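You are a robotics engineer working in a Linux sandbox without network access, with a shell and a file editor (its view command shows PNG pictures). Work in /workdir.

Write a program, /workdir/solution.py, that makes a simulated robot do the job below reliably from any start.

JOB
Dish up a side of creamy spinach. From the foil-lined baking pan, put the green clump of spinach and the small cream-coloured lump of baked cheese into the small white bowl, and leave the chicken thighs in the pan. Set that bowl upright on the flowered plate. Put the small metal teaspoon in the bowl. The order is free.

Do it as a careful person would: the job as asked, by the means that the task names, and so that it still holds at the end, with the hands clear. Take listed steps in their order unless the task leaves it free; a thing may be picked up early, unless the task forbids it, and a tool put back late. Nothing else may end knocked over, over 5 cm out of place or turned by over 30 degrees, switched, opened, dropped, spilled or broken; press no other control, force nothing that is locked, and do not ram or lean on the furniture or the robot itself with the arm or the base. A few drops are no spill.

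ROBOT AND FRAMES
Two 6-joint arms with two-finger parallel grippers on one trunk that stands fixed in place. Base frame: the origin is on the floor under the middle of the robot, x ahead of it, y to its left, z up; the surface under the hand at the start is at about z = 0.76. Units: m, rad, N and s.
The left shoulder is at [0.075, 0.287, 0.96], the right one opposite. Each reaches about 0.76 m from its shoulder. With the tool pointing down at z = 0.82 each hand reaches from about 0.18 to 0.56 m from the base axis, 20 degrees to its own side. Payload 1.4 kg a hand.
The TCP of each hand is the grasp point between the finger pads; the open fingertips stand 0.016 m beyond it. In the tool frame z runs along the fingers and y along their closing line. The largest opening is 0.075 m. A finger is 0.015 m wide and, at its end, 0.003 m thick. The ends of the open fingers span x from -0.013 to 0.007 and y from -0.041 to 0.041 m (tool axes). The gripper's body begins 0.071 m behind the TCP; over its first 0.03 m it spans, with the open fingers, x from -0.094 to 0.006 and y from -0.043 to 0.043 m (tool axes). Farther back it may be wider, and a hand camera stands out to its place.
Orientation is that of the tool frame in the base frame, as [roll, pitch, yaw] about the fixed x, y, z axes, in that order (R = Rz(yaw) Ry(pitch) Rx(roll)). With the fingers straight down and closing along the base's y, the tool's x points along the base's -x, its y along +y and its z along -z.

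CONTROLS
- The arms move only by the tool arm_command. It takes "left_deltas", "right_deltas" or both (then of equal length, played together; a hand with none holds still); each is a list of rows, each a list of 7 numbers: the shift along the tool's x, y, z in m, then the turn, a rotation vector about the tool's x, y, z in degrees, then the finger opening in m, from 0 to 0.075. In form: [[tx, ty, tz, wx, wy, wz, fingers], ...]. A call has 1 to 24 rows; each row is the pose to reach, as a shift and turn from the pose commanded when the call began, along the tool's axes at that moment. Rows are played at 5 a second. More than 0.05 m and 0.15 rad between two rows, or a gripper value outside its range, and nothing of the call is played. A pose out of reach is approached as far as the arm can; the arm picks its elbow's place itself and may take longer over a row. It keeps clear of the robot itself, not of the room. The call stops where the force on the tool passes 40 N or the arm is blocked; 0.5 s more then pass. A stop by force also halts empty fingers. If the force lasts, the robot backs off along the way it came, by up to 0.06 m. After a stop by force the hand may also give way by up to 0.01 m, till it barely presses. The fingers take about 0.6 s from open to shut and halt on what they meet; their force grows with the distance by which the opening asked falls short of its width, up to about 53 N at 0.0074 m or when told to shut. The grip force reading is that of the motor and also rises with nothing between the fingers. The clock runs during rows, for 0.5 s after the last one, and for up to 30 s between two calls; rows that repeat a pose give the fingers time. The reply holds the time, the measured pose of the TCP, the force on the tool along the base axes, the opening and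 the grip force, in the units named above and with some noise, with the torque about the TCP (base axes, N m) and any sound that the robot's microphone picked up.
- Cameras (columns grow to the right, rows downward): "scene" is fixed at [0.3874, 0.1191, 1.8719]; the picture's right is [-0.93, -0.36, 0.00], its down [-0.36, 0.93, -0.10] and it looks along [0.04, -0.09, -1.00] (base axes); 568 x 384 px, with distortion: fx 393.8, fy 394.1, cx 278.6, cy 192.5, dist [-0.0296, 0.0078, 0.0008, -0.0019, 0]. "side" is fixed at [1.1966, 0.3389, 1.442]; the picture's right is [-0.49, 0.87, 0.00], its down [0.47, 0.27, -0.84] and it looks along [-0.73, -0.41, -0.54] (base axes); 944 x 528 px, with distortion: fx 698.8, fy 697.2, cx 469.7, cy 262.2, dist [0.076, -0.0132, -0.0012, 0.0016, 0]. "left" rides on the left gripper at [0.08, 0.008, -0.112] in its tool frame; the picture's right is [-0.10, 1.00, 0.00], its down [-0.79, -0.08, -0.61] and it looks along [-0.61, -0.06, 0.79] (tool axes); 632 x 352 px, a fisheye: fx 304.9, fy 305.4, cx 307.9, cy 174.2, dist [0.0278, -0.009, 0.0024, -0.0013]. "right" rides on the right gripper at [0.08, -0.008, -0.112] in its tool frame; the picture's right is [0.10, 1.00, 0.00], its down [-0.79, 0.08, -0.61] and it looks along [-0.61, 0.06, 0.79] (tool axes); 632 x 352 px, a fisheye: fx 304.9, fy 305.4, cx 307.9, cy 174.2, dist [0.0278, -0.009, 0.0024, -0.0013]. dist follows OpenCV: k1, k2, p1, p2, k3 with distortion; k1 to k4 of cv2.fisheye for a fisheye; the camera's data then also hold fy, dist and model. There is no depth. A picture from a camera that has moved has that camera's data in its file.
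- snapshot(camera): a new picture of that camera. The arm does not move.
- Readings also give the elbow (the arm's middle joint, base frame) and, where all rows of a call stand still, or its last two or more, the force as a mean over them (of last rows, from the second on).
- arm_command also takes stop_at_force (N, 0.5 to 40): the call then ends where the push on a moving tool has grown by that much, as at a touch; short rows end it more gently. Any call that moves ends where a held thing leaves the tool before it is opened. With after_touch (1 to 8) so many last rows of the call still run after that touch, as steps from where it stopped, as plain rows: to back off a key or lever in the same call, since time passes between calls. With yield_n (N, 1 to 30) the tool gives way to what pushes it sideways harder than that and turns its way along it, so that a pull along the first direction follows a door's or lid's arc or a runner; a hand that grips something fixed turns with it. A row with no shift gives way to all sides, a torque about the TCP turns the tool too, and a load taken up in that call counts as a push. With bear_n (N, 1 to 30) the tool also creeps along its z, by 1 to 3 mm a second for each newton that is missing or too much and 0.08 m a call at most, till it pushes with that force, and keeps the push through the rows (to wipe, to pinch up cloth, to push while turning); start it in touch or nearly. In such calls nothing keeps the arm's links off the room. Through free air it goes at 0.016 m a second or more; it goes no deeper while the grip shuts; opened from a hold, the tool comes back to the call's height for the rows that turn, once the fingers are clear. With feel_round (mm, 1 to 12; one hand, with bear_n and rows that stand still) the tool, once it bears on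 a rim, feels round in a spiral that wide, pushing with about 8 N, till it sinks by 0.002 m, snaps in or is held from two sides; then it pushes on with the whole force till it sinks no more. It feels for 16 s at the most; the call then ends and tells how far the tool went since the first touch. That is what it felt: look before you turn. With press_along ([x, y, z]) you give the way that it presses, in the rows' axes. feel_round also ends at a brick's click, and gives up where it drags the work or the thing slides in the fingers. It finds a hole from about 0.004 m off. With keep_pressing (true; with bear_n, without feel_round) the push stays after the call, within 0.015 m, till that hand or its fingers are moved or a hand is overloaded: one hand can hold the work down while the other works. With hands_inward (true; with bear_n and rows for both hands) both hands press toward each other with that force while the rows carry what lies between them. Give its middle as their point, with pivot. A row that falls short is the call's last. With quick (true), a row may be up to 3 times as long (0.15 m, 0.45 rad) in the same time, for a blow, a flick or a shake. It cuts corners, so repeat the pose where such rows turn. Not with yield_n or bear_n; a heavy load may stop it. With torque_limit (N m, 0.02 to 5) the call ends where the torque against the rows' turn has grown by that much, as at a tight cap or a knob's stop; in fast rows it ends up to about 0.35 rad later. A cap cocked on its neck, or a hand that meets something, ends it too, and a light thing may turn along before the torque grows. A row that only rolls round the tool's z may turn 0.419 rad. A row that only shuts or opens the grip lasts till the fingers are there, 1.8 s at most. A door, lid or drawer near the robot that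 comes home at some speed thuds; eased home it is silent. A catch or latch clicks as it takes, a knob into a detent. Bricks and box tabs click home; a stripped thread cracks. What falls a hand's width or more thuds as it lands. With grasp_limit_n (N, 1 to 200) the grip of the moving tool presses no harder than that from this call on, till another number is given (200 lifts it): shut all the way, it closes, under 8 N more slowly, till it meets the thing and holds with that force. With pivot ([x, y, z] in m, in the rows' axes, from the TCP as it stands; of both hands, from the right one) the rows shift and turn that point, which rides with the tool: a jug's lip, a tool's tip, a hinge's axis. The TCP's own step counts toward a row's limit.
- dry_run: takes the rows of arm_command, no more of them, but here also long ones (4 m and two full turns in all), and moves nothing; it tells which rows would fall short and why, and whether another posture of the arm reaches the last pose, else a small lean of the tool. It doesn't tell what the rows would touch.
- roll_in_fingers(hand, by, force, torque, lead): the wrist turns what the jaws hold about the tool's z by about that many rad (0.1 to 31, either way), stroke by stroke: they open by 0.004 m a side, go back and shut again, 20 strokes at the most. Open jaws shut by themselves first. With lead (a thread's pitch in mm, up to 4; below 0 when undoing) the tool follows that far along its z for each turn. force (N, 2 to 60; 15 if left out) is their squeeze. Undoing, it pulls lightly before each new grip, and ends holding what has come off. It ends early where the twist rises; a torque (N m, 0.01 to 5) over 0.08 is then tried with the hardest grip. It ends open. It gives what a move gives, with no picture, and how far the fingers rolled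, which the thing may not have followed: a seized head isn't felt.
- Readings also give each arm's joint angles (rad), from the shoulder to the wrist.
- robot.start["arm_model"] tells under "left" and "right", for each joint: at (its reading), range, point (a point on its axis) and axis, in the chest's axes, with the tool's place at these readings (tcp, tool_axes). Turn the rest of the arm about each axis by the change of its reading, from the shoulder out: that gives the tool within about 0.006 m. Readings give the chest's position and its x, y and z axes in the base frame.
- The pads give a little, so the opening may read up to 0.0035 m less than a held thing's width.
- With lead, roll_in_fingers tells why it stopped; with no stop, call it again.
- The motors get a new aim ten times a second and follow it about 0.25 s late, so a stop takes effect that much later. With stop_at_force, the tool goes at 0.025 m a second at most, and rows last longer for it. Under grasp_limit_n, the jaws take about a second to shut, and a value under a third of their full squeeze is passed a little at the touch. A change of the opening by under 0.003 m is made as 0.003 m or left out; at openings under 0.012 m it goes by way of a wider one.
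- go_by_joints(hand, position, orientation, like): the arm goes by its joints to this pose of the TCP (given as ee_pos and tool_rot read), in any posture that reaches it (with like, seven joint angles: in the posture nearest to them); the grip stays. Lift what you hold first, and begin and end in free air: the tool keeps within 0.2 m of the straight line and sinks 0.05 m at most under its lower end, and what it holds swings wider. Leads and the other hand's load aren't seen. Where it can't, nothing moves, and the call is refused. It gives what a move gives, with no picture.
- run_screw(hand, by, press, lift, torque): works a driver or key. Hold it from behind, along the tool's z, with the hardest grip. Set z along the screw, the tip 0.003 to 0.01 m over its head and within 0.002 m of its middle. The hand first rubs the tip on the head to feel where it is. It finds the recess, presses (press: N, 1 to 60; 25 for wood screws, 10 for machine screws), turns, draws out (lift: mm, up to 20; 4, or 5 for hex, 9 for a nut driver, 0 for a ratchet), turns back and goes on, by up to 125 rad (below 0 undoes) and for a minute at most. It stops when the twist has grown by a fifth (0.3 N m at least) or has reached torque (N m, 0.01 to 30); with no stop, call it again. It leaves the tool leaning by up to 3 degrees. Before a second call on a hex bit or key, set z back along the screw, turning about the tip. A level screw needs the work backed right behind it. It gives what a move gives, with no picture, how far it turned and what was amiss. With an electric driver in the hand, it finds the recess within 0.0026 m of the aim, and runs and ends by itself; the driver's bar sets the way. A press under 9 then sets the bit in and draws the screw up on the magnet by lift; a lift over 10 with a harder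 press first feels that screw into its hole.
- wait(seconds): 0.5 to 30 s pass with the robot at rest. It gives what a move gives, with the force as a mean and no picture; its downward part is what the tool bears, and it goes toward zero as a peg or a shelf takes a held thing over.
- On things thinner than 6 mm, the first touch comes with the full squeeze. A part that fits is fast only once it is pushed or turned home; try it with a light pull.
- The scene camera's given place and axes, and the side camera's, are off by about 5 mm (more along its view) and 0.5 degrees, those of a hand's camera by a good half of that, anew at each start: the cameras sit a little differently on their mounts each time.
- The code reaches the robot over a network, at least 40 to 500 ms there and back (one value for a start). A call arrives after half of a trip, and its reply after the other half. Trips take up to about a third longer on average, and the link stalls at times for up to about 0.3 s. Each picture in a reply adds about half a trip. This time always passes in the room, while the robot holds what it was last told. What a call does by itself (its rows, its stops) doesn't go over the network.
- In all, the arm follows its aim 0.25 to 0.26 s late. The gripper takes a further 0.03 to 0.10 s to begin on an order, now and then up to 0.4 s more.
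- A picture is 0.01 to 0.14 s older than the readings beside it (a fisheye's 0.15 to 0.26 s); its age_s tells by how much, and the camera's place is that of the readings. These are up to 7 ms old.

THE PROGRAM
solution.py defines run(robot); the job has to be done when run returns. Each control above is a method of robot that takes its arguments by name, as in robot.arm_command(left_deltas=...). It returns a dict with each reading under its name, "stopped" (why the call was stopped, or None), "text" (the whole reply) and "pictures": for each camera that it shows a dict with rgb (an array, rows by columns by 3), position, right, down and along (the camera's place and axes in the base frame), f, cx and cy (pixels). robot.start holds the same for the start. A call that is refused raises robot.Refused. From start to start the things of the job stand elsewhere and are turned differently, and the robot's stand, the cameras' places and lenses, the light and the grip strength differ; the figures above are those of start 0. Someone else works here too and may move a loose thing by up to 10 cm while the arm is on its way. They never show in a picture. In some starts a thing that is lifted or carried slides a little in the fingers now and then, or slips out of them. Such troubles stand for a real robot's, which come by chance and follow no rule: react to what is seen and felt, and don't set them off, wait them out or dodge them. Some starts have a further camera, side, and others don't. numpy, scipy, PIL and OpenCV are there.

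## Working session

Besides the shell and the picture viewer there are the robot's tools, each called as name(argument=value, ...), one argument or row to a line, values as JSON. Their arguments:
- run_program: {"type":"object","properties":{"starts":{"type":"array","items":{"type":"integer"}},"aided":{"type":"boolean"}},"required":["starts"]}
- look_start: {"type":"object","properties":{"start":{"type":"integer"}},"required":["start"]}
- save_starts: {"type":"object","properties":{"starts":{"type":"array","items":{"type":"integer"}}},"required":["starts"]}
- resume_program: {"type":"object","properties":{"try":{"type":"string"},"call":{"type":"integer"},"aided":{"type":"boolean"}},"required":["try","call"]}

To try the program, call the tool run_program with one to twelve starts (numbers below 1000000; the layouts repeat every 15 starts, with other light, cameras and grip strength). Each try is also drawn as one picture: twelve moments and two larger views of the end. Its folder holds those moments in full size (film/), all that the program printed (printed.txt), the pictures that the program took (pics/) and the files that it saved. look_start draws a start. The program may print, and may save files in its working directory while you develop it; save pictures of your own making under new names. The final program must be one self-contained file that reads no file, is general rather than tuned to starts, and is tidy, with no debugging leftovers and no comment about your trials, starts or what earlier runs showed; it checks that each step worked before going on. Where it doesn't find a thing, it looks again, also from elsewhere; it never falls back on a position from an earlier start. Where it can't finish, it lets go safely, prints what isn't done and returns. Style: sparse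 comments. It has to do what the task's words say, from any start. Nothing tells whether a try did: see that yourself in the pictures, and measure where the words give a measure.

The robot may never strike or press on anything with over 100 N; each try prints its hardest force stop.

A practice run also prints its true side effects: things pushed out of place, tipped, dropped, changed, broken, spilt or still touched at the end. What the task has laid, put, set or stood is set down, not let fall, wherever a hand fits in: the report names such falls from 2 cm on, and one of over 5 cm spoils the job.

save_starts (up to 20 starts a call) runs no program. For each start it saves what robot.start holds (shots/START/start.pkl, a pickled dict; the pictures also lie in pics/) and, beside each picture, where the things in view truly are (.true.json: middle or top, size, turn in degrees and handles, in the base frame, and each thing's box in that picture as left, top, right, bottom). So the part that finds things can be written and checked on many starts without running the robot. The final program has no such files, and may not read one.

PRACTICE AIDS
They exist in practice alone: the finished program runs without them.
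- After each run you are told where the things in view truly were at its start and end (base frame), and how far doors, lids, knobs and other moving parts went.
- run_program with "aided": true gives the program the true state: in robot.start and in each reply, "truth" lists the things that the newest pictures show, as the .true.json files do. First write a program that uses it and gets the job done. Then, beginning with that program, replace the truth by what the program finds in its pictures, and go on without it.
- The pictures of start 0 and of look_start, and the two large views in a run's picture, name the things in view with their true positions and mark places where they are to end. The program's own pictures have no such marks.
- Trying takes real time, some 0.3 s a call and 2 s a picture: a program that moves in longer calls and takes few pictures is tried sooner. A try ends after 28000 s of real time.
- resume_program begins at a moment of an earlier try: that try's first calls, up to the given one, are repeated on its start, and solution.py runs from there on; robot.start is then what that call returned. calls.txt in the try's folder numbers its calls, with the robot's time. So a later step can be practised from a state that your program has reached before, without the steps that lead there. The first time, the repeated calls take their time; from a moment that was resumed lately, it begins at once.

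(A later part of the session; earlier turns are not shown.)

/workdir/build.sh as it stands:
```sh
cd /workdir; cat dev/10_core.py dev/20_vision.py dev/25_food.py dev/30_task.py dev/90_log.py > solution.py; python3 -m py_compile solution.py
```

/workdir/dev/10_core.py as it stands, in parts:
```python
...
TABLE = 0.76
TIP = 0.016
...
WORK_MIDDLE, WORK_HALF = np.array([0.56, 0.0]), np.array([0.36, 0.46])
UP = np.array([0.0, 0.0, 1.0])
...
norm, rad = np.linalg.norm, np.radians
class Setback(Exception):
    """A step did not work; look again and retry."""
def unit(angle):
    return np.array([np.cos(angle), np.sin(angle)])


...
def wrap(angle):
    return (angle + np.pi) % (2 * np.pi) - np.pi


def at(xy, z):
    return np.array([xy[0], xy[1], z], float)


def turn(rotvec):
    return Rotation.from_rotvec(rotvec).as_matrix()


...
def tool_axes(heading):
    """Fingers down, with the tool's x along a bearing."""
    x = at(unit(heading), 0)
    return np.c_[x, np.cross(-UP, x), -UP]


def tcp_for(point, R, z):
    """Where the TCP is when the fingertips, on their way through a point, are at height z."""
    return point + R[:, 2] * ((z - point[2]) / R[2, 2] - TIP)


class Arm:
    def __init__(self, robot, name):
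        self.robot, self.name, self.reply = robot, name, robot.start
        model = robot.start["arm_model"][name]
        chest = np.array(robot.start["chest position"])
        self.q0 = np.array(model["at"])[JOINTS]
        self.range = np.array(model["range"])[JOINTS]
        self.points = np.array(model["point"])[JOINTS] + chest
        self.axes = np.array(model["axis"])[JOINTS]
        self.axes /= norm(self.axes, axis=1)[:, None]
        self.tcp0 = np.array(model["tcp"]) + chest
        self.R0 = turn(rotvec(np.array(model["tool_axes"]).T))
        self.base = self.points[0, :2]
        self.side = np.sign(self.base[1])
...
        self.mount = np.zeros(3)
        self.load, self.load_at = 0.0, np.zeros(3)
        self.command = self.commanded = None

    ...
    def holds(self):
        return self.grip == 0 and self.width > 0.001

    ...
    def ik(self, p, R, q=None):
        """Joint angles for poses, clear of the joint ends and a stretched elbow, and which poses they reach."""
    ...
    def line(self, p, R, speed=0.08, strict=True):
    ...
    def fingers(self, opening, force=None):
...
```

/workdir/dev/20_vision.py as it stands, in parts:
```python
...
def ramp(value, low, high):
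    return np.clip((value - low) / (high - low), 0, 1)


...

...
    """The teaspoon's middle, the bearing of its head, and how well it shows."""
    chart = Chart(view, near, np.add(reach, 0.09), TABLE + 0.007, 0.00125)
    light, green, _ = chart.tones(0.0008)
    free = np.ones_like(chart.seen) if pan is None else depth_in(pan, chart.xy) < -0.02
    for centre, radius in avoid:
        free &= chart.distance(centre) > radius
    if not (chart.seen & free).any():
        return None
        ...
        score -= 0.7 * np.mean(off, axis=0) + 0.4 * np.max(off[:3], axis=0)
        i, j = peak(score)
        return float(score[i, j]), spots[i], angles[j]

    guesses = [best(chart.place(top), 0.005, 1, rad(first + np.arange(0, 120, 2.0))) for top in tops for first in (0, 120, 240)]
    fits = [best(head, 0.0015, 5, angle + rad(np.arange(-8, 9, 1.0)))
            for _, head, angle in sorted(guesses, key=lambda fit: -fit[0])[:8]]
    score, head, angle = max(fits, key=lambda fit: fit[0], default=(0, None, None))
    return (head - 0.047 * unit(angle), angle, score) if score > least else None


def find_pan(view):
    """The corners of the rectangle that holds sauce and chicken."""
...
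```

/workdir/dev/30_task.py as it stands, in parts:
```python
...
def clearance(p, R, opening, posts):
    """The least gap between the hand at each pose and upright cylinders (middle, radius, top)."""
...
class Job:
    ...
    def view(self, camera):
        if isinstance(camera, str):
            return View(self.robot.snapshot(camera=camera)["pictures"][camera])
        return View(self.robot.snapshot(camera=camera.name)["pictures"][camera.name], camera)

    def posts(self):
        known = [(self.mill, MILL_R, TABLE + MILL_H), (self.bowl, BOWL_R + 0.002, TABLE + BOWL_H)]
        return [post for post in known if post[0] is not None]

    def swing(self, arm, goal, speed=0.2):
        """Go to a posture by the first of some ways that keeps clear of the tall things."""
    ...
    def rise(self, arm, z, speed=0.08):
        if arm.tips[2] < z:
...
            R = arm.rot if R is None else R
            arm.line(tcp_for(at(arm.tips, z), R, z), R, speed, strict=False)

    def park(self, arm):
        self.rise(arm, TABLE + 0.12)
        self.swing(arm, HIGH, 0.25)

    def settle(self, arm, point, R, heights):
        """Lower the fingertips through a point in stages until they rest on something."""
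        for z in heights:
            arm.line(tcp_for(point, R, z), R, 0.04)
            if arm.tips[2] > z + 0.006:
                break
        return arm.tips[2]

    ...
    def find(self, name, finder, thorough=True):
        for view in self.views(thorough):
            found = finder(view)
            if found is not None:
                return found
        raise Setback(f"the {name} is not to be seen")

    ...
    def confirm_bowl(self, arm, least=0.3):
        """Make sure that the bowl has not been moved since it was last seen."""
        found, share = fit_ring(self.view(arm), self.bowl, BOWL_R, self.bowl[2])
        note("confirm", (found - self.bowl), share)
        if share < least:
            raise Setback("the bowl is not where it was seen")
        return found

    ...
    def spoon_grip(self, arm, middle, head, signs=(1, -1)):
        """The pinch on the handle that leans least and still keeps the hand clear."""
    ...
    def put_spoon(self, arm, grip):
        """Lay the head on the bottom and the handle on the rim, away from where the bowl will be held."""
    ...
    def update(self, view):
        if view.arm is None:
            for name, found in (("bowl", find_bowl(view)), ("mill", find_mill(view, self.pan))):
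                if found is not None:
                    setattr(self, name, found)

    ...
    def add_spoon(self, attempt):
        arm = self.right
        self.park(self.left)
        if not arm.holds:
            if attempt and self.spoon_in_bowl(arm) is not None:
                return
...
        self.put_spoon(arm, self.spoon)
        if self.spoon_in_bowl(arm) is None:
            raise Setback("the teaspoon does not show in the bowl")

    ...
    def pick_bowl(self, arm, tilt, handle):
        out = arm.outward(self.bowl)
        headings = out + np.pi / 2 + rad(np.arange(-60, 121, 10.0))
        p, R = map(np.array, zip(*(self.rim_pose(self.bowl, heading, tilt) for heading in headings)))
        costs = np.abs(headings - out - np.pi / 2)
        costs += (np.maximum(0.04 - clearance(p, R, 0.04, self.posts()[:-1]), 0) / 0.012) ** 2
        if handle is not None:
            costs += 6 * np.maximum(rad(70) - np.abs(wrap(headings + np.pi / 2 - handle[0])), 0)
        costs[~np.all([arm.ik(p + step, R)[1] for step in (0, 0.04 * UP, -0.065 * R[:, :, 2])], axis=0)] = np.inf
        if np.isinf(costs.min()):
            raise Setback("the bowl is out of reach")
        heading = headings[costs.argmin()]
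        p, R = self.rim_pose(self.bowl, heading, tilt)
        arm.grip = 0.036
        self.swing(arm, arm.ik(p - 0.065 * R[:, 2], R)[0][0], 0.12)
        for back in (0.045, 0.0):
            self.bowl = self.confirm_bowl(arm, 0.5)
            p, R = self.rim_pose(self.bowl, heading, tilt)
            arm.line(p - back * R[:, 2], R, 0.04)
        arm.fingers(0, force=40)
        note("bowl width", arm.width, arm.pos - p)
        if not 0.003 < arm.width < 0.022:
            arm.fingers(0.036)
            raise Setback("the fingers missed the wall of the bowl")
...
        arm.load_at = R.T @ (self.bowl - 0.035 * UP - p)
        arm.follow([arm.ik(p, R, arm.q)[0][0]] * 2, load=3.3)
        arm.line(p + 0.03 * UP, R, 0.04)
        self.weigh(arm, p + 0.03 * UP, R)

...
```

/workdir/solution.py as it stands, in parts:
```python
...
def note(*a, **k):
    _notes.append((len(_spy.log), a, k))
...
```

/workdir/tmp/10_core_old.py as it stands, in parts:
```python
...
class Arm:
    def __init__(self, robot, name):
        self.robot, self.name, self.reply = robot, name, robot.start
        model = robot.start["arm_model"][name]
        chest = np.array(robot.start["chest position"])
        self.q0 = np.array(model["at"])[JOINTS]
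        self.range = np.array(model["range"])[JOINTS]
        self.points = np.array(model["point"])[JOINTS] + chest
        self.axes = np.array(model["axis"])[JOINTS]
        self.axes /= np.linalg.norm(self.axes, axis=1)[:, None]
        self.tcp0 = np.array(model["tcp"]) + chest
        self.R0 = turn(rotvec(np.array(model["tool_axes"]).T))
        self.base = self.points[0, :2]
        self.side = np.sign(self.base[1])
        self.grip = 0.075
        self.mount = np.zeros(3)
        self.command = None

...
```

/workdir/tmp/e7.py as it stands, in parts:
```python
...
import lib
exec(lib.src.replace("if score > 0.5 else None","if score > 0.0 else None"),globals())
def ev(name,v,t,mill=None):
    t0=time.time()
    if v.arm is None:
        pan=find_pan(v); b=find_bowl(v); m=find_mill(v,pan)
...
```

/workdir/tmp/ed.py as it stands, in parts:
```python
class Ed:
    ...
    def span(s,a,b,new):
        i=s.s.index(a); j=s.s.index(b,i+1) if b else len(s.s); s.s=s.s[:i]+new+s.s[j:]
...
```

```bash
cd /workdir; cat dev/30_task.py; cat dev/90_log.py
```

```text
def hand_balls(opening):
    """The hand as balls in tool axes: x, y, z and radius."""
    edges = [edge for side in (-1, 1) for edge in finger_edges(side, opening)]
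    balls = [[*point, 0] for point in np.vstack(edges)]
    balls += [[x, y, z, 0] for x in (-0.094, -0.06, -0.027, 0.006) for y in (-0.046, 0, 0.046) for z in (-0.071, -0.1)]
    balls += [[-0.043, 0, -0.125, 0.037], [-0.043, 0, -0.185, 0.055], [-0.043, 0, -0.24, 0.06]]
    return np.array(balls + [[0.085, 0, -0.118, 0.026], [0.04, 0, -0.13, 0.018]])


def clearance(p, R, opening, posts):
    """The least gap between the hand at each pose and upright cylinders (middle, radius, top)."""
    balls = hand_balls(opening)
    spots = np.reshape(p, (-1, 1, 3)) + balls[:, :3] @ np.reshape(R, (-1, 3, 3)).transpose(0, 2, 1)
    gap = np.full(len(spots), 1.0)
    for middle, radius, top in posts:
        out, over = norm(spots[..., :2] - middle[:2], axis=2) - radius, spots[..., 2] - top
        apart = np.where((out > 0) & (over > 0), np.hypot(out, over), np.maximum(out, over))
        gap = np.minimum(gap, (apart - balls[:, 3]).min(axis=1))
    return gap


def sighted(first, second, z):
    """The height of a thing that two views put at different places on the plane at z."""
    rays = [(at(xy, z) - view.pos) / (z - view.pos[2]) for view, xy in (first, second)]
    parting = (rays[0] - rays[1])[:2]
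    return z + (second[1] - first[1]) @ parting / (parting @ parting)


class Job:
    def __init__(self, robot):
        self.robot = robot
        self.arms = self.left, self.right = Arm(robot, "left"), Arm(robot, "right")
        self.cameras = [name for name in ("scene", "side") if name in robot.start["pictures"]]
        self.pan = self.mill = self.bowl = self.plate = None
        self.floor = TABLE + 0.003
        self.served = np.empty((0, 2))
        for arm in self.arms:
            shift, score = View(robot.start["pictures"][arm.name], arm).mount_error()
            if score > 0.5:
                arm.mount = shift

    def view(self, camera):
        if isinstance(camera, str):
            return View(self.robot.snapshot(camera=camera)["pictures"][camera])
        return View(self.robot.snapshot(camera=camera.name)["pictures"][camera.name], camera)

    def posts(self):
        known = [(self.mill, MILL_R, TABLE + MILL_H), (self.bowl, BOWL_R + 0.002, TABLE + BOWL_H)]
        return [post for post in known if post[0] is not None]

    def swing(self, arm, goal, speed=0.2):
        """Go to a posture by the first of some ways that keeps clear of the tall things."""
        start = arm.q
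        if np.abs(goal - start).max() < 0.03:
            return
        ways = [[], [np.r_[goal[:4], start[4:]]], [np.r_[start[:4], goal[4:]]]]
        ways += [[np.r_[q[0], HIGH[1:5], q[5]] for q in ends] for ends in ([start], [goal], [start, goal])]
        opening = max(arm.width, arm.grip)
        wanted = min(0.035, clearance(*arm.fk([start, goal]), opening, self.posts()).min() - 0.004)
        best, widest = None, -np.inf
        for way in ways:
            stops = [start, *way, goal]
            path = np.vstack([arm.arc(a, b, speed) for a, b in zip(stops, stops[1:])])
            gap = clearance(*arm.fk(path), opening, self.posts()).min()
            if gap > widest:
                best, widest = path, gap
            if gap >= wanted:
                break
        arm.follow(best)

    def travel(self, arm, point, R, z, speed=0.2):
        """Bring the fingertips to height z over a point, leaning the tool as far as its reach asks."""
        R = arm.lean(at(point, z), R, [z])
        if R is None:
            raise Setback("a place is out of reach")
        self.swing(arm, arm.ik(tcp_for(at(point, z), R, z), R)[0][0], speed)

    def rise(self, arm, z, speed=0.08):
        if arm.tips[2] < z:
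            R = arm.lean(at(arm.tips, z), arm.rot, [z])
            R = arm.rot if R is None else R
            arm.line(tcp_for(at(arm.tips, z), R, z), R, speed, strict=False)

    def park(self, arm):
        self.rise(arm, TABLE + 0.12)
        self.swing(arm, HIGH, 0.25)

    def settle(self, arm, point, R, heights):
        """Lower the fingertips through a point in stages until they rest on something."""
        for z in heights:
            arm.line(tcp_for(point, R, z), R, 0.04)
            if arm.tips[2] > z + 0.006:
                break
        return arm.tips[2]

    def views(self, thorough):
        """Pictures to search, with free arms out of the way: from above, from the side, and from the hands."""
        idle = [arm for arm in self.arms if not arm.holds]
        for arm in idle:
            self.park(arm)
        for camera in self.cameras + ["scene"]:
            yield self.view(camera)
        for arm in idle if thorough else []:
            for inward in (-0.1, 0.35, 0.8):
                self.swing(arm, np.r_[inward, 0.3, 1.35, 1.0, 1.57, 0.0])
                yield self.view(arm)
            self.park(arm)

    def find(self, name, finder, thorough=True):
        for view in self.views(thorough):
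            found = finder(view)
            if found is not None:
                return found
        raise Setback(f"the {name} is not to be seen")

    def survey(self):
        for arm in self.arms:
            self.park(arm)
        view = self.view("scene")
        self.pan = find_pan(view)
        self.mill = find_mill(view, self.pan)
        self.bowl, self.plate = find_bowl(view), find_plate(view)

    def see_bowl(self, arm, R_for, speed=0.15):
        """Hover over the bowl and place it by the hand's camera; R_for gives the tool's axes for a place."""
        z = TABLE + BOWL_H + 0.045
        for attempt in range(5):
            if self.bowl is None:
                self.bowl = self.find("bowl", find_bowl)
            R = R_for(self.bowl)
            self.travel(arm, self.bowl[:2] + 0.012 * R[:2, 0], R, z, speed)
            view = self.view(arm)
            last, self.bowl = self.bowl, find_bowl(view, self.bowl, 0.12, self.bowl[2])
            note("bowl", last, self.bowl)
            if self.bowl is not None and norm((self.bowl - last)[:2]) < 0.03:
                return view
            if self.bowl is None and arm.holds:
                self.swing(arm, np.r_[0.0, HIGH[1:5], arm.q[5]], speed)
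        raise Setback("the hand's camera does not find the bowl")

    def confirm_bowl(self, arm, least=0.3):
        """Make sure that the bowl has not been moved since it was last seen."""
        found, share = fit_ring(self.view(arm), self.bowl, BOWL_R, self.bowl[2])
        note("confirm", (found - self.bowl), share)
        if share < least:
            raise Setback("the bowl is not where it was seen")
        return found

    def food_grip(self, arm, piece, headings, ground):
        """The best pinch that the arm reaches."""
        def effort(grip):
            roll = abs(wrap(grip.heading - arm.outward(grip.point) - np.pi))
            return grip.cost + 100 * (roll > rad(112))

        for grip in sorted(food_grips(piece, self.pan, headings), key=effort)[:6]:
            grip.R = arm.lean(grip.point, tool_axes(grip.heading), [ground - 0.01, ground + 0.09])
            if grip.R is not None:
                return grip
        raise Setback("no way to pinch the food")

    def see_food(self, arm, kind, near, z):
        view = self.view(arm)
        avoid = [] if self.bowl is None else [(self.bowl, BOWL_R - 0.01)]
        piece = find_food(view, kind, near, 0.04, z, avoid)
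        if piece is None:
            raise Setback(f"the {kind} is not where it was seen")
        return piece

    def pick_food(self, arm, kind, piece, nudge):
        """Pinch a piece lightly and lift it; returns how high over its ground the fingertips hold it."""
        ground = self.floor
        grip = self.food_grip(arm, piece, rad(np.arange(0, 360, 5.0)), ground)
        arm.grip = 0.075
        looks = []
        for ahead in (0.075, 0.01):
            self.travel(arm, tcp_for(grip.point, grip.R, TABLE + 0.1)[:2] + ahead * unit(grip.heading), grip.R, TABLE + 0.1)
            piece = self.see_food(arm, kind, piece.centre, ground + 0.012)
            looks.append((piece.chart.view, piece.centre))
        height = sighted(*looks, ground + 0.012) - 0.012
        note("height", kind, height)
        if abs(height - ground) > 0.016:
            ground = np.clip(height, TABLE, TABLE + 0.045)
            piece = self.see_food(arm, kind, piece.centre, ground + 0.012)
        grip = self.food_grip(arm, piece, rad(np.arange(0, 360, 5.0)), ground)
        if abs(wrap(grip.heading - bearing(arm.rot[:, 0]))) > 0.4:
            self.travel(arm, grip.point, grip.R, TABLE + 0.1)
        for _ in range(3):
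            arm.grip = grip.opening
            arm.line(tcp_for(grip.point, grip.R, ground + 0.048), grip.R)
            piece = self.see_food(arm, kind, piece.centre, ground + 0.012)
            last, grip = grip, self.food_grip(arm, piece, grip.heading + rad([-4, 0, 4]), ground)
            if norm(grip.point - last.point) < 0.006:
                break
        note("grip", kind, grip.point, np.degrees(grip.heading), grip.opening, piece=piece.centre)
        point = grip.point + nudge * grip.R[:, 1]
        arm.fingers(grip.opening)
        arm.line(tcp_for(point, grip.R, ground + 0.04), grip.R, 0.04)
        rest = self.settle(arm, point, grip.R, ground + np.array([0.018, 0.004, -0.009]))
        note("rest", rest)
        self.view(arm)
        if rest > ground + 0.019:
            raise Setback(f"the fingers did not get down beside the {kind}")
        arm.fingers(0, force=3)
        note("width", arm.width)
        if not arm.holds:
            raise Setback(f"the fingers shut beside the {kind}")
        if kind == "cheese" and abs(rest - TABLE) < 0.014:
            self.floor = rest
        arm.line(tcp_for(point, grip.R, ground + 0.05), grip.R, 0.05)
        self.rise(arm, TABLE + BOWL_H + 0.04)
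        if not arm.holds:
            raise Setback(f"the {kind} slipped out")
        return max(rest - min(ground, self.floor), 0) if ground == self.floor else 0.0

    def put_food(self, arm, kind, hang):
        def axes(bowl):
            return tool_axes(arm.outward(bowl) + arm.side * rad(100))

        self.see_bowl(arm, axes)
        floor = self.bowl[2] - BOWL_H + BOWL_FLOOR
        across = unit(arm.outward(self.bowl))
        aside = -0.012 if not len(self.served) else -0.014 * np.sign(self.served.mean(axis=0) @ across)
        point = at(self.bowl[:2] + aside * across + 0.004 * axes(self.bowl)[:2, 0], floor + 0.01)
        R = arm.lean(point, axes(self.bowl), [floor, self.bowl[2] + 0.03])
        if R is None:
            raise Setback("the bowl is out of reach")
        arm.line(tcp_for(point, R, self.bowl[2] + 0.03), R)
        rest = self.settle(arm, point, R, floor + np.array([0.02, min(hang, 0.008) + 0.002]))
        note("put", self.bowl, rest, arm.width)
        self.confirm_bowl(arm)
        arm.fingers(arm.width + 0.014)
        arm.line(tcp_for(point, R, self.bowl[2] + 0.02), R, 0.06)
        self.rise(arm, self.bowl[2] + 0.045)

    def bowl_gained(self, arm):
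        """Whether the bowl holds more food than at the last look."""
        arm.grip = 0.06
        view = self.see_bowl(arm, lambda bowl: tool_axes(arm.outward(bowl) + arm.side * rad(100)))
        spots = food_in_bowl(view, self.bowl) - self.bowl[:2]
        note("in bowl", len(spots))
        if len(spots) < len(self.served) + 200:
            return False
        self.served = spots
        return True

    def serve(self, kind, attempt):
        arm = self.left
        if not arm.holds:
            def finder(view):
                bowl = find_bowl(view)
                self.bowl = self.bowl if bowl is None else bowl
                return find_food(view, kind, avoid=[] if self.bowl is None else [(self.bowl, BOWL_R)])

            try:
                piece = self.find(kind, finder, thorough=attempt > 1)
            except Setback:
                if self.bowl_gained(arm):
                    return
                raise
            self.hang = self.pick_food(arm, kind, piece, [0, 0.003, -0.003][attempt % 3])
        self.put_food(arm, kind, self.hang)
        if not self.bowl_gained(arm):
            raise Setback(f"the {kind} does not show in the bowl")

    def spoon_grip(self, arm, middle, head, signs=(1, -1)):
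        """The pinch on the handle that leans least and still keeps the hand clear."""
        grips = []
        for sign in signs:
            level = tool_axes(head if sign > 0 else head + np.pi)
            for pitch in np.arange(-24, 31, 6):
                for roll in np.arange(-24, 25, 4):
                    R = level @ turn(rad([roll, 0, 0])) @ turn(rad([0, -pitch, 0]))
                    for back in (0.003, 0.018):
                        cost = ((pitch - 6) / 20) ** 2 + (roll / 14) ** 2 + 25 * back
                        grips.append((cost, at(middle - back * unit(head), TABLE + 0.006), R, sign, back))
        costs, points, R = (np.array([grip[i] for grip in grips]) for i in range(3))
        low = points - (TIP - 0.006) * R[:, :, 2]
        look = low + 0.085 * UP + 0.02 * R[:, :, 0]
        gap = np.minimum(clearance(low, R, 0.032, self.posts()), clearance(look, R, 0.045, self.posts()))
        costs += (np.maximum(0.03 - gap, 0) / 0.012) ** 2
        q, reached = arm.ik(low - 0.01 * UP, R)
        costs += 3 * ramp(np.abs(q[:, 5]), 1.75, 2.0)
        costs[~(reached & arm.ik(look + 0.02 * UP, R)[1])] = np.inf
        best = costs.argmin()
        if np.isinf(costs[best]):
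            raise Setback("the teaspoon is out of reach")
        return SimpleNamespace(point=points[best], R=R[best], sign=grips[best][3], back=grips[best][4], head=head,
                               look=look[best], gap=gap[best])

    def pick_spoon(self, arm):
        def finder(view):
            self.update(view)
            avoid = [(middle, radius) for middle, radius in ((self.bowl, BOWL_R), (self.mill, MILL_R)) if middle is not None]
            return find_spoon(view, avoid=avoid, pan=self.pan)

        middle, head, _ = self.find("teaspoon", finder)
        grip = self.spoon_grip(arm, middle, head)
        arm.grip = 0.045
        self.swing(arm, arm.ik(grip.look, grip.R)[0][0])
        for z in (TABLE + 0.045, None):
            found = find_spoon(self.view(arm), middle, 0.03)
            note("spoon", found)
            if found is None or abs(wrap(found[1] - head)) > 0.35 or norm(found[0] - middle) > 0.03:
                raise Setback("the teaspoon is not where it was seen")
            if z is not None and self.mill is not None:
                self.mill = self.mill + np.clip(found[0] - middle, -0.012, 0.012)
            middle, head, _ = found
            if z is not None:
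                grip = self.spoon_grip(arm, middle, head, [grip.sign])
                arm.line(tcp_for(at(grip.point, z), grip.R, z), grip.R)
        grip.R = turn(UP * wrap(head - grip.head)) @ grip.R
        grip.point, grip.head = at(middle - grip.back * unit(head), grip.point[2]), head
        note("spoon grip", grip.point, np.degrees(grip.head), grip.sign, grip.gap, grip.R[:, 2])
        arm.grip = 0.032
        arm.line(tcp_for(at(grip.point, TABLE + 0.03), grip.R, TABLE + 0.03), grip.R, 0.05)
        rest = self.settle(arm, grip.point, grip.R, TABLE + np.array([0.008, -0.004, -0.012]))
        arm.fingers(0, force=25)
        note("spoon width", rest, arm.width)
        if not 0.002 < arm.width < 0.013:
            arm.fingers(0.032)
            raise Setback("the fingers missed the teaspoon's handle")
        grip.R = arm.rot
        arm.line(tcp_for(at(grip.point, TABLE + 0.1), grip.R, TABLE + 0.1), grip.R)
        return grip

    def put_spoon(self, arm, grip):
        """Lay the head on the bottom and the handle on the rim, away from where the bowl will be held."""
        def poses(bowl, head):
            level = turn(UP * (head - grip.head)) @ grip.R
            return level, swung(rad(22), head + np.pi) @ level, bowl[:2] - (0.03 + grip.back) * unit(head)

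        def choose(bowl):
            heads = arm.outward(bowl) + rad(np.arange(-180, 180, 10.0))
            off = np.abs(wrap(heads - arm.outward(bowl)))
            costs = np.abs(wrap(heads - grip.head)) + 8 * np.maximum(rad(95) - off, 0)
            for head in heads[np.argsort(costs)]:
                level, R, xy = poses(bowl, head)
                p = [tcp_for(at(xy, z), R, z) for z in (bowl[2] - 0.03, bowl[2] + 0.06)] + [at(bowl, bowl[2] + 0.06)]
                if arm.ik(p, [R, R, level])[1].all() and clearance(p[0], R, 0.025, self.posts()[:-1])[0] > 0.025:
                    return head
            raise Setback("no way to lay the teaspoon into the bowl")

        self.see_bowl(arm, lambda bowl: poses(bowl, choose(bowl))[0])
        head = choose(self.bowl)
        level, R, xy = poses(self.bowl, head)
        if norm(rotvec(level @ arm.rot.T)) > 0.6:
            self.travel(arm, xy, level, self.bowl[2] + 0.05)
        rim = self.bowl[2]
        arm.line(tcp_for(at(xy, rim + 0.045), R, rim + 0.045), R)
        for z in rim + np.array([0.0, -0.012, -0.022]):
            arm.line(tcp_for(at(xy, z), R, z), R, 0.04)
            if arm.tips[2] > z + 0.006:
                break
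        note("spoon put", self.bowl, np.degrees(head), arm.tips[2] - rim)
        self.confirm_bowl(arm, 0)
        arm.fingers(0.024)
        self.rise(arm, rim + 0.06, 0.06)

    def update(self, view):
        if view.arm is None:
            for name, found in (("bowl", find_bowl(view)), ("mill", find_mill(view, self.pan))):
                if found is not None:
                    setattr(self, name, found)

    def spoon_in_bowl(self, arm):
        """The bearing of the handle, where the teaspoon shows in the bowl."""
        arm.grip = 0.06
        view = self.see_bowl(arm, lambda bowl: tool_axes(arm.outward(bowl) + rad(100)))
        found = find_handle(view, self.bowl)
        note("handle", found)
        return found

    def add_spoon(self, attempt):
        arm = self.right
        self.park(self.left)
        if not arm.holds:
            if attempt and self.spoon_in_bowl(arm) is not None:
                return
            self.spoon = self.pick_spoon(arm)
        self.put_spoon(arm, self.spoon)
        if self.spoon_in_bowl(arm) is None:
            raise Setback("the teaspoon does not show in the bowl")

    def rim_pose(self, bowl, heading, tilt):
        """The TCP and the tool's axes for a grip on the wall, with the fingers leaning along it."""
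        inward = heading - np.pi / 2
        return at(bowl[:2] - 0.066 * unit(inward), bowl[2] - 0.017), swung(tilt, inward) @ tool_axes(heading)

    def plate_plan(self, arm, tilts):
        """The place, heading and tilt at which the bowl can be set nearest to the middle of the plate."""
        out = arm.outward(self.plate)
        plans = [((tilt - tilts[0]) / 0.08 + (short / 0.014) ** 2 + (swivel / 0.4) ** 2,
                  at(self.plate - short * unit(out), self.bowl[2] + PLATE_FLOOR), out + np.pi / 2 + swivel, tilt)
                 for tilt in tilts for short in np.arange(0, 0.046, 0.005) for swivel in rad(np.arange(-50, 21, 10))]
        plans.sort(key=lambda plan: plan[0])
        p, R = map(np.array, zip(*(self.rim_pose(*plan[1:]) for plan in plans)))
        reached = arm.ik(p, R)[1] & arm.ik(p + 0.03 * UP, R)[1]
        if not reached.any():
            raise Setback("the plate is out of reach")
        return plans[reached.argmax()][1:]

    def pick_bowl(self, arm, tilt, handle):
        out = arm.outward(self.bowl)
        headings = out + np.pi / 2 + rad(np.arange(-60, 121, 10.0))
        p, R = map(np.array, zip(*(self.rim_pose(self.bowl, heading, tilt) for heading in headings)))
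        costs = np.abs(headings - out - np.pi / 2)
        costs += (np.maximum(0.04 - clearance(p, R, 0.04, self.posts()[:-1]), 0) / 0.012) ** 2
        if handle is not None:
            costs += 6 * np.maximum(rad(70) - np.abs(wrap(headings + np.pi / 2 - handle[0])), 0)
        costs[~np.all([arm.ik(p + step, R)[1] for step in (0, 0.04 * UP, -0.065 * R[:, :, 2])], axis=0)] = np.inf
        if np.isinf(costs.min()):
            raise Setback("the bowl is out of reach")
        heading = headings[costs.argmin()]
        p, R = self.rim_pose(self.bowl, heading, tilt)
        arm.grip = 0.036
        self.swing(arm, arm.ik(p - 0.065 * R[:, 2], R)[0][0], 0.12)
        for back in (0.045, 0.0):
            self.bowl = self.confirm_bowl(arm, 0.5)
            p, R = self.rim_pose(self.bowl, heading, tilt)
            arm.line(p - back * R[:, 2], R, 0.04)
        arm.fingers(0, force=40)
        note("bowl width", arm.width, arm.pos - p)
        if not 0.003 < arm.width < 0.022:
            arm.fingers(0.036)
            raise Setback("the fingers missed the wall of the bowl")
        arm.load_at = R.T @ (self.bowl - 0.035 * UP - p)
        arm.follow([arm.ik(p, R, arm.q)[0][0]] * 2, load=3.3)
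        arm.line(p + 0.03 * UP, R, 0.04)
        self.weigh(arm, p + 0.03 * UP, R)

    def weigh(self, arm, p, R):
        """Correct the load that the joints are led by, from how far they hang under their aim."""
        aim = arm.ik(p, R, arm.q)[0][0]
        sag = arm.sag(aim)
        note("weigh", arm.load, arm.pos - p, (aim - arm.q) @ sag / (sag @ sag))
        arm.follow([aim] * 2, load=np.clip(arm.load + (aim - arm.q) @ sag / (sag @ sag), 0, 8))
        note("weighed", arm.load, arm.pos - p)

    def plate_bowl(self, attempt):
        arm = self.right
        self.park(self.left)
        self.plate = self.find("flowered plate", find_plate)
        tilts = rad(np.arange(22, 45, 2.0))
        if not arm.holds:
            handle = self.spoon_in_bowl(arm)
            self.tilt = self.plate_plan(arm, tilts)[2]
            self.pick_bowl(arm, self.tilt, handle)
        for _ in range(3):
            place, heading, tilt = self.plate_plan(arm, tilts[tilts > self.tilt - 0.01])
            p, R = self.rim_pose(place, heading, tilt)
            arm.line(p + 0.025 * UP, R, 0.07)
            seen = find_plate(self.view("scene"), self.plate, 0.14)
            note("plate", self.plate, seen, arm.pos - p, np.degrees(tilt))
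            if seen is None or norm(seen - self.plate) < 0.012:
                break
            self.plate = seen
        self.view(arm)
        arm.line(p, R, 0.03)
        note("down", arm.pos - p)
        arm.follow([arm.ik(p, R, arm.q)[0][0]] * 4, load=0)
        note("unloaded", arm.pos - p)
        self.view("scene")
        arm.fingers(arm.width + 0.006)
        arm.fingers(0.034)
        arm.line(p - 0.06 * R[:, 2], R, 0.05)
        self.bowl = place
        self.park(arm)
        view = self.view("scene")
        self.bowl, self.plate = find_bowl(view, place, 0.1, place[2], 0.015), find_plate(view)
        note("end", self.bowl, self.plate)
        if self.bowl is None or self.plate is None or norm(self.bowl[:2] - self.plate) > 0.05:
            raise Setback("the bowl does not show on the plate")

    def recover(self):
        for arm in self.arms:
            if not arm.holds:
                arm.load = 0.0
                if arm.tips[2] < TABLE + 0.1:
                    arm.fingers(max(arm.grip, 0.02))
            self.rise(arm, TABLE + 0.11, 0.05)


def run(robot):
    job = Job(robot)
    job.survey()
    steps = [("the cheese is not in the bowl", lambda attempt: job.serve("cheese", attempt)),
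             ("the spinach is not in the bowl", lambda attempt: job.serve("spinach", attempt)),
             ("the teaspoon is not in the bowl", job.add_spoon),
             ("the bowl is not on the plate", job.plate_bowl)]
    for failure, step in steps:
        for attempt in range(5):
            try:
                step(attempt)
                break
            except (Setback, robot.Refused) as trouble:
                print("Setback:", trouble)
                job.recover()
        else:
            print("Not done:", failure)


import pickle as _pk
np.set_printoptions(precision=4, suppress=True, linewidth=170)
_notes = []
_spy = None
def note(*a, **k):
    _notes.append((len(_spy.log), a, k))
class _Spy:
    def __init__(s, robot):
        s._r = robot; s.start = robot.start; s.Refused = robot.Refused; s.log = []; s.last = robot.start
    def __getattr__(s, n):
        f = getattr(s._r, n)
        def g(**kw):
            r = f(**kw)
            if 'clock' in r: s.last = r
            s.log.append(dict(call=n, kw=kw, rep=r, last={k: v for k, v in s.last.items() if k != 'pictures'}))
            return r
        return g
_print = print
def print(*a):
    _notes.append((len(_spy.log), ('PRINT',) + tuple(str(x) for x in a), {})); _print(f'[{len(_spy.log)}]', *a)
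_run = run
def run(robot):
    global _spy
    _spy = _Spy(robot)
    try:
        _run(_spy)
    finally:
        _pk.dump(dict(start=robot.start, log=_spy.log, notes=_notes), open('log.pkl', 'wb'))
```

```bash
cd /workdir; cat tmp/ed.py; cat > tmp/p1.py <<'EOF'
import sys; sys.path.insert(0,'tmp')
from ed import Ed
with Ed('10_core.py') as r:
    r("        self.grip = 0.075\n        self.mount", "        self.grip, self.cargo = 0.075, None\n        self.mount")
    r("self.grip == 0 and self.width > 0.002", "self.grip == 0 and self.width > 0.001")
with Ed('20_vision.py') as r:
    r("def find_spoon(view, near=WORK_MIDDLE, reach=WORK_HALF, avoid=(), pan=None):", "def find_spoon(view, near=WORK_MIDDLE, reach=WORK_HALF, avoid=(), pan=None, least=0.5):")
    r("if score > 0.5 else None\n\n\ndef find_pan", "if score > least else None\n\n\ndef find_pan")
with Ed('30_task.py') as r:
    r("        self.served = np.empty((0, 2))\n", "        self.served = np.empty((0, 2))\n        self.decoys = []\n")
    r.span("    def spoon_grip(", "    def put_spoon(", '''    def spoon_grip(self, arm, middle, head, signs=(1, -1)):
        """The pinch on the handle that leans least and still keeps the hand clear."""
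        grips = []
        for sign in signs:
            level = tool_axes(head if sign > 0 else head + np.pi)
            for pitch in np.arange(-24, 31, 6):
                for roll in np.arange(-24, 25, 4):
                    R = level @ turn(rad([roll, 0, 0])) @ turn(rad([0, -pitch, 0]))
                    for back, extra in ((-0.002, 0), (0.012, 2)):
                        cost = ((pitch - 6) / 20) ** 2 + (roll / 10) ** 2 + extra
                        grips.append((cost, at(middle - back * unit(head), TABLE + 0.006), R, sign, back))
        costs, points, R = (np.array([grip[i] for grip in grips]) for i in range(3))
        low = points - (TIP - 0.006) * R[:, :, 2]
        look = low + 0.085 * UP + 0.02 * R[:, :, 0]
        gap = np.minimum(clearance(low, R, 0.032, self.posts()), clearance(look, R, 0.045, self.posts()))
        costs += (np.maximum(0.03 - gap, 0) / 0.012) ** 2
        q, reached = arm.ik(low - 0.01 * UP, R)
        costs += 3 * ramp(np.abs(q[:, 5]), 1.75, 2.0)
        costs[~(reached & arm.ik(look + 0.02 * UP, R)[1])] = np.inf
        best = costs.argmin()
        if np.isinf(costs[best]):
            raise Setback("the teaspoon is out of reach")
        return SimpleNamespace(point=points[best], R=R[best], sign=grips[best][3], back=grips[best][4], head=head,
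                               look=look[best], gap=gap[best])

    def loose_spoon(self, view, least, near=WORK_MIDDLE, reach=WORK_HALF):
        """The teaspoon, where it lies on the table."""
        self.update(view)
        avoid = [(middle, radius) for middle, radius, _ in self.posts()]
        if view.arm is None:
            avoid += [(head, 0.025) for head in self.decoys]
        return find_spoon(view, near, reach, avoid, self.pan, least)

    def pick_spoon(self, arm, attempt):
        least = 0.62 if attempt < 3 else 0.5
        middle, head, score = self.find("teaspoon", lambda view: self.loose_spoon(view, least), attempt > 0)
        note("spoon seen", middle, np.degrees(head), score)
        grip = self.spoon_grip(arm, middle, head)
        arm.grip = 0.045
        self.swing(arm, arm.ik(grip.look, grip.R)[0][0])
        for z in (TABLE + 0.045, None):
            found = self.loose_spoon(self.view(arm), 0.55, middle, 0.03)
            note("spoon", found)
            if found is None or abs(wrap(found[1] - head)) > 0.35 or norm(found[0] - middle) > 0.03:
                if z is not None and score < 0.68:
                    self.decoys.append(middle + 0.047 * unit(head))
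                raise Setback("the teaspoon is not where it was seen")
            if z is not None and self.mill is not None:
                self.mill = self.mill + np.clip(found[0] - middle, -0.012, 0.012)
            middle, head, _ = found
            if z is not None:
                grip = self.spoon_grip(arm, middle, head, [grip.sign])
                arm.line(tcp_for(at(grip.point, z), grip.R, z), grip.R)
        grip.R = turn(UP * wrap(head - grip.head)) @ grip.R
        grip.point, grip.head = at(middle - grip.back * unit(head), grip.point[2]), head
        note("spoon grip", grip.point, np.degrees(grip.head), grip.sign, grip.gap, grip.R[:, 2])
        arm.grip = 0.032
        arm.line(tcp_for(at(grip.point, TABLE + 0.03), grip.R, TABLE + 0.03), grip.R, 0.05)
        rest = self.settle(arm, grip.point, grip.R, TABLE + np.array([0.008, -0.004, -0.012]))
        self.view(arm)
        arm.fingers(0, force=45)
        note("spoon width", rest, arm.width)
        if not 0.001 < arm.width < 0.013:
            arm.fingers(0.032)
            raise Setback("the fingers missed the teaspoon's handle")
        grip.R = arm.rot
        arm.cargo, self.spoon = "teaspoon", grip
        arm.line(tcp_for(at(grip.point, TABLE + 0.1), grip.R, TABLE + 0.1), grip.R)

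''')
    r("""            self.spoon = self.pick_spoon(arm)
""", """            self.pick_spoon(arm, attempt)
""")
    r("""        self.confirm_bowl(arm, 0)
        arm.fingers(0.024)
        self.rise(arm, rim + 0.06, 0.06)""", """        self.confirm_bowl(arm, 0)
        arm.fingers(0.024)
        self.view(arm)
        self.rise(arm, rim + 0.06, 0.06)""")
    r("""        self.park(self.left)
        self.plate = self.find("flowered plate", find_plate)""", """        self.park(self.left)
        if arm.holds and arm.cargo != "bowl":
            raise Setback("the hand is not free")
        self.plate = self.find("flowered plate", find_plate)""")
    r("""        arm.load_at = R.T @""", """        arm.cargo = "bowl"
        arm.load_at = R.T @""")
EOF
python3 tmp/p1.py && sh build.sh && python3 -c "import ast;ast.parse(open('solution.py').read())"; cat tmp/notes.py tmp/moves.py tmp/pics.py
```

```text
class Ed:
    def __init__(s,f): s.f='/workdir/dev/'+f; s.s=open(s.f).read()
    def __enter__(s): return s
    def __call__(s,a,b,n=1):
        assert s.s.count(a)==n,(s.s.count(a),a)
        s.s=s.s.replace(a,b)
    def span(s,a,b,new):
        i=s.s.index(a); j=s.s.index(b,i+1) if b else len(s.s); s.s=s.s[:i]+new+s.s[j:]
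    def __exit__(s,t,*a):
        if t is None: open(s.f,'w').write(s.s)
import sys,pickle,glob,numpy as np
np.set_printoptions(precision=3,suppress=True,linewidth=190)
def f(x):
    if isinstance(x,(float,np.floating)): return f'{x:.4g}'
    if isinstance(x,tuple): return '('+' '.join(map(f,x))+')'
    return str(x)
for r in sorted(glob.glob('/workdir/runs/'+sys.argv[1]+'*')):
    L=pickle.load(open(r+'/log.pkl','rb')); print('==',r.split('/')[-1],len(L['log']),'calls',L['log'][-1]['last']['clock'])
    for i,a,k in L['notes']:
        if len(sys.argv)>2 and not any(str(a[0]).startswith(w) for w in sys.argv[2:]): continue
        print(' ',i,*map(f,a),*[f'{n}={f(v)}' for n,v in k.items()])
import sys; sys.path.insert(0,'/workdir/tmp')
from pics import *
for r in sorted(glob.glob('/workdir/runs/'+sys.argv[1]+'*')):
  L=load(r.split('/')[-1]); print('==',r)
  for name in sys.argv[2:]:
    last=None
    for i,e in enumerate(L['log'],1):
        for t in e['rep'].get('truth',[]):
            if t['name'].startswith(name):
                c=np.array(t['centre'])
                if last is None or norm(c-last)>0.003:
                    print(' ',name,i,e['call'][:4],c,t.get('yaw'),t.get('tilt'),'L',e['last']['left_ee_pos'],'R',e['last']['right_ee_pos']); last=c
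import sys; sys.path.insert(0,'/workdir/tmp')
from lib import *
import glob
def load(r): return pickle.load(open(glob.glob(f'/workdir/runs/{r}')[0]+'/log.pkl','rb'))
def getview(L,i):
    e=L['log'][i-1]; cam=e['kw']['camera']; p=e['rep']['pictures'][cam]
    if cam in('scene','side'): return View(p)
    a=Arm(fake(L['start']),cam); a.mount=View(L['start']['pictures'][cam],a).mount_error()[0]; a.reply=e['last']
    return View(p,a)
def truth(L,i,name):
    for e in L['log'][:i][::-1]:
        for t in e['rep'].get('truth',[]):
            if t['name'].startswith(name): return t
    for t in L['start'].get('truth',[]):
        if t['name'].startswith(name): return t
if __name__=='__main__':
    L=load(sys.argv[1]); lo,hi=int(sys.argv[2]),int(sys.argv[3]); ims=[]
    for i,e in enumerate(L['log'],1):
        if e['call']=='snapshot' and lo<=i<=hi and (len(sys.argv)<5 or e['kw']['camera'] in sys.argv[4:]):
            im=list(e['rep']['pictures'].values())[0]['rgb']; im=cv2.resize(im,(474,int(474*im.shape[0]/im.shape[1])),interpolation=cv2.INTER_AREA)[:270].copy()
            cv2.putText(im,str(i),(5,20),0,0.7,(255,0,0),2); ims.append(im)
    show(ims[:15],3)
```

run_program(
  starts=[0,7,11],
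  aided=true,
)

```text
start 0: the program ran to its end; ended at 233 s after 122 calls; force stops 0; side effects: none; picture: runs/008_start0/film.png
truly, at the start (base frame, m): lump of baked cheese with spinach middle [0.491, 0.197, 0.769]; small bowl middle [0.39, -0.05, 0.794], turned 90.0 degrees; spinach clump middle [0.556, 0.259, 0.772]; flowered plate middle [0.683, -0.128, 0.771], turned 10.0 degrees; teaspoon middle [0.41, -0.205, 0.767], turned 129.0 degrees; salt shaker middle [0.32, -0.35, 0.804], turned 90.0 degrees; pepper mill middle [0.41, -0.345, 0.85], turned 90.0 degrees; baked chicken thigh middle [0.5, 0.295, 0.776]; baked chicken thigh middle [0.582, 0.171, 0.776]; foil-lined baking pan middle [0.598, 0.201, 0.788], turned -10.0 degrees
truly, at the end (base frame, m): lump of baked cheese with spinach middle [0.696, -0.128, 0.78]; small bowl middle [0.695, -0.141, 0.8], turned 59.0 degrees; spinach clump middle [0.703, -0.159, 0.783]; flowered plate middle [0.683, -0.128, 0.771], turned 10.0 degrees; teaspoon middle [0.701, -0.16, 0.815], turned 112.0 degrees; lid middle [0.36, 0.51, 0.821], turned 94.0 degrees; food box middle [0.36, 0.51, 0.791], turned 94.0 degrees; salt shaker middle [0.32, -0.35, 0.804], turned 90.0 degrees; pepper mill middle [0.41, -0.345, 0.85], turned 90.0 degrees; dinner plate middle [0.43, -0.55, 0.779], turned 90.0 degrees; dinner plate middle [0.43, -0.55, 0.772], turned 90.0 degrees; tumbler middle [0.54, -0.37, 0.806], turned 90.0 degrees; baked chicken thigh middle [0.5, 0.295, 0.776]; trivet middle [0.555, 0.685, 0.769], turned 90.0 degrees; tumbler middle [0.655, -0.36, 0.806], turned 90.0 degrees

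start 7: the program ran to its end; ended at 330 s after 191 calls; force stops 0; side effects: none; picture: runs/008_start7/film.png
truly, at the start (base frame, m): lump of baked cheese with spinach middle [0.541, 0.147, 0.769]; small bowl middle [0.44, -0.1, 0.794], turned 90.0 degrees; spinach clump middle [0.606, 0.21, 0.772]; flowered plate middle [0.769, -0.17, 0.771], turned -175.0 degrees; teaspoon middle [0.428, -0.229, 0.767], turned 157.0 degrees; salt shaker middle [0.37, -0.4, 0.804], turned 90.0 degrees; pepper mill middle [0.46, -0.395, 0.85], turned 90.0 degrees; baked chicken thigh middle [0.55, 0.245, 0.776]; lid middle [0.41, 0.46, 0.821], turned 94.0 degrees; food box middle [0.41, 0.46, 0.791], turned 94.0 degrees; baked chicken thigh middle [0.632, 0.121, 0.776]
truly, at the end (base frame, m): lump of baked cheese with spinach middle [0.769, -0.172, 0.78]; small bowl middle [0.769, -0.186, 0.8], turned 46.0 degrees; spinach clump middle [0.773, -0.204, 0.783]; flowered plate middle [0.769, -0.17, 0.771], turned -175.0 degrees; teaspoon middle [0.435, -0.235, 0.767], turned 162.0 degrees; pepper mill middle [0.46, -0.395, 0.85], turned 90.0 degrees; lid middle [0.41, 0.46, 0.821], turned 94.0 degrees; salt shaker middle [0.37, -0.4, 0.804], turned 90.0 degrees; tumbler middle [0.59, -0.42, 0.806], turned 90.0 degrees; food box middle [0.41, 0.46, 0.791], turned 94.0 degrees; water jug middle [0.415, 0.665, 0.865], turned -100.0 degrees; tumbler middle [0.705, -0.41, 0.806], turned 90.0 degrees; dinner plate middle [0.48, -0.6, 0.779], turned 90.0 degrees; dinner plate middle [0.48, -0.6, 0.772], turned 90.0 degrees; baked chicken thigh middle [0.55, 0.245, 0.776]; trivet middle [0.605, 0.635, 0.769], turned 90.0 degrees
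[81] Setback: the right arm was stopped: stopped in row 5 (right hand): the held thing left the tool; the commanded pose is now the measured one
[117] Setback: the bowl does not show on the plate
[137] Setback: the bowl is not to be seen
[157] Setback: the bowl is not to be seen
[177] Setback: the bowl is not to be seen
[191] Setback: a place is out of reach
[191] Not done: the bowl is not on the plate

start 11: the program ran to its end; ended at 194 s after 107 calls; force stops 0; side effects: teaspoon is still touched; picture: runs/008_start11/film.png
truly, at the start (base frame, m): lump of baked cheese with spinach middle [0.541, 0.197, 0.769]; small bowl middle [0.383, -0.085, 0.794], turned 178.0 degrees; spinach clump middle [0.606, 0.26, 0.772]; flowered plate middle [0.738, -0.113, 0.771], turned 2.0 degrees; teaspoon middle [0.446, -0.268, 0.767], turned -9.0 degrees; salt shaker middle [0.37, -0.35, 0.804], turned 90.0 degrees; pepper mill middle [0.46, -0.345, 0.85], turned 90.0 degrees; baked chicken thigh middle [0.55, 0.295, 0.776]; tumbler middle [0.59, -0.37, 0.806], turned 90.0 degrees
truly, at the end (base frame, m): lump of baked cheese with spinach middle [0.37, -0.072, 0.775]; small bowl middle [0.382, -0.086, 0.794], turned 176.0 degrees; spinach clump middle [0.391, -0.097, 0.777]; flowered plate middle [0.738, -0.113, 0.771], turned 2.0 degrees; teaspoon middle [0.405, -0.262, 0.878], turned -15.0 degrees; pepper mill middle [0.46, -0.345, 0.85], turned 90.0 degrees; salt shaker middle [0.37, -0.35, 0.804], turned 90.0 degrees; lid middle [0.41, 0.51, 0.821], turned 94.0 degrees; tumbler middle [0.59, -0.37, 0.806], turned 90.0 degrees; food box middle [0.41, 0.51, 0.791], turned 94.0 degrees; dinner plate middle [0.48, -0.55, 0.779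], turned 90.0 degrees; water jug middle [0.415, 0.715, 0.865], turned -100.0 degrees; dinner plate middle [0.48, -0.55, 0.772], turned 90.0 degrees; tumbler middle [0.705, -0.36, 0.806], turned 90.0 degrees; baked chicken thigh middle [0.549, 0.296, 0.776]
[82] Setback: the right arm was stopped: stopped in row 7 (right hand): the held thing left the tool; the commanded pose is now the measured one
[102] Setback: a place is out of reach
[103] Setback: a place is out of reach
[104] Setback: a place is out of reach
[105] Setback: a place is out of reach
[106] Not done: the teaspoon is not in the bowl
[106] Setback: the hand is not free
[107] Setback: the hand is not free
[107] Setback: the hand is not free
[107] Setback: the hand is not free
[107] Setback: the hand is not free
[107] Not done: the bowl is not on the plate
```

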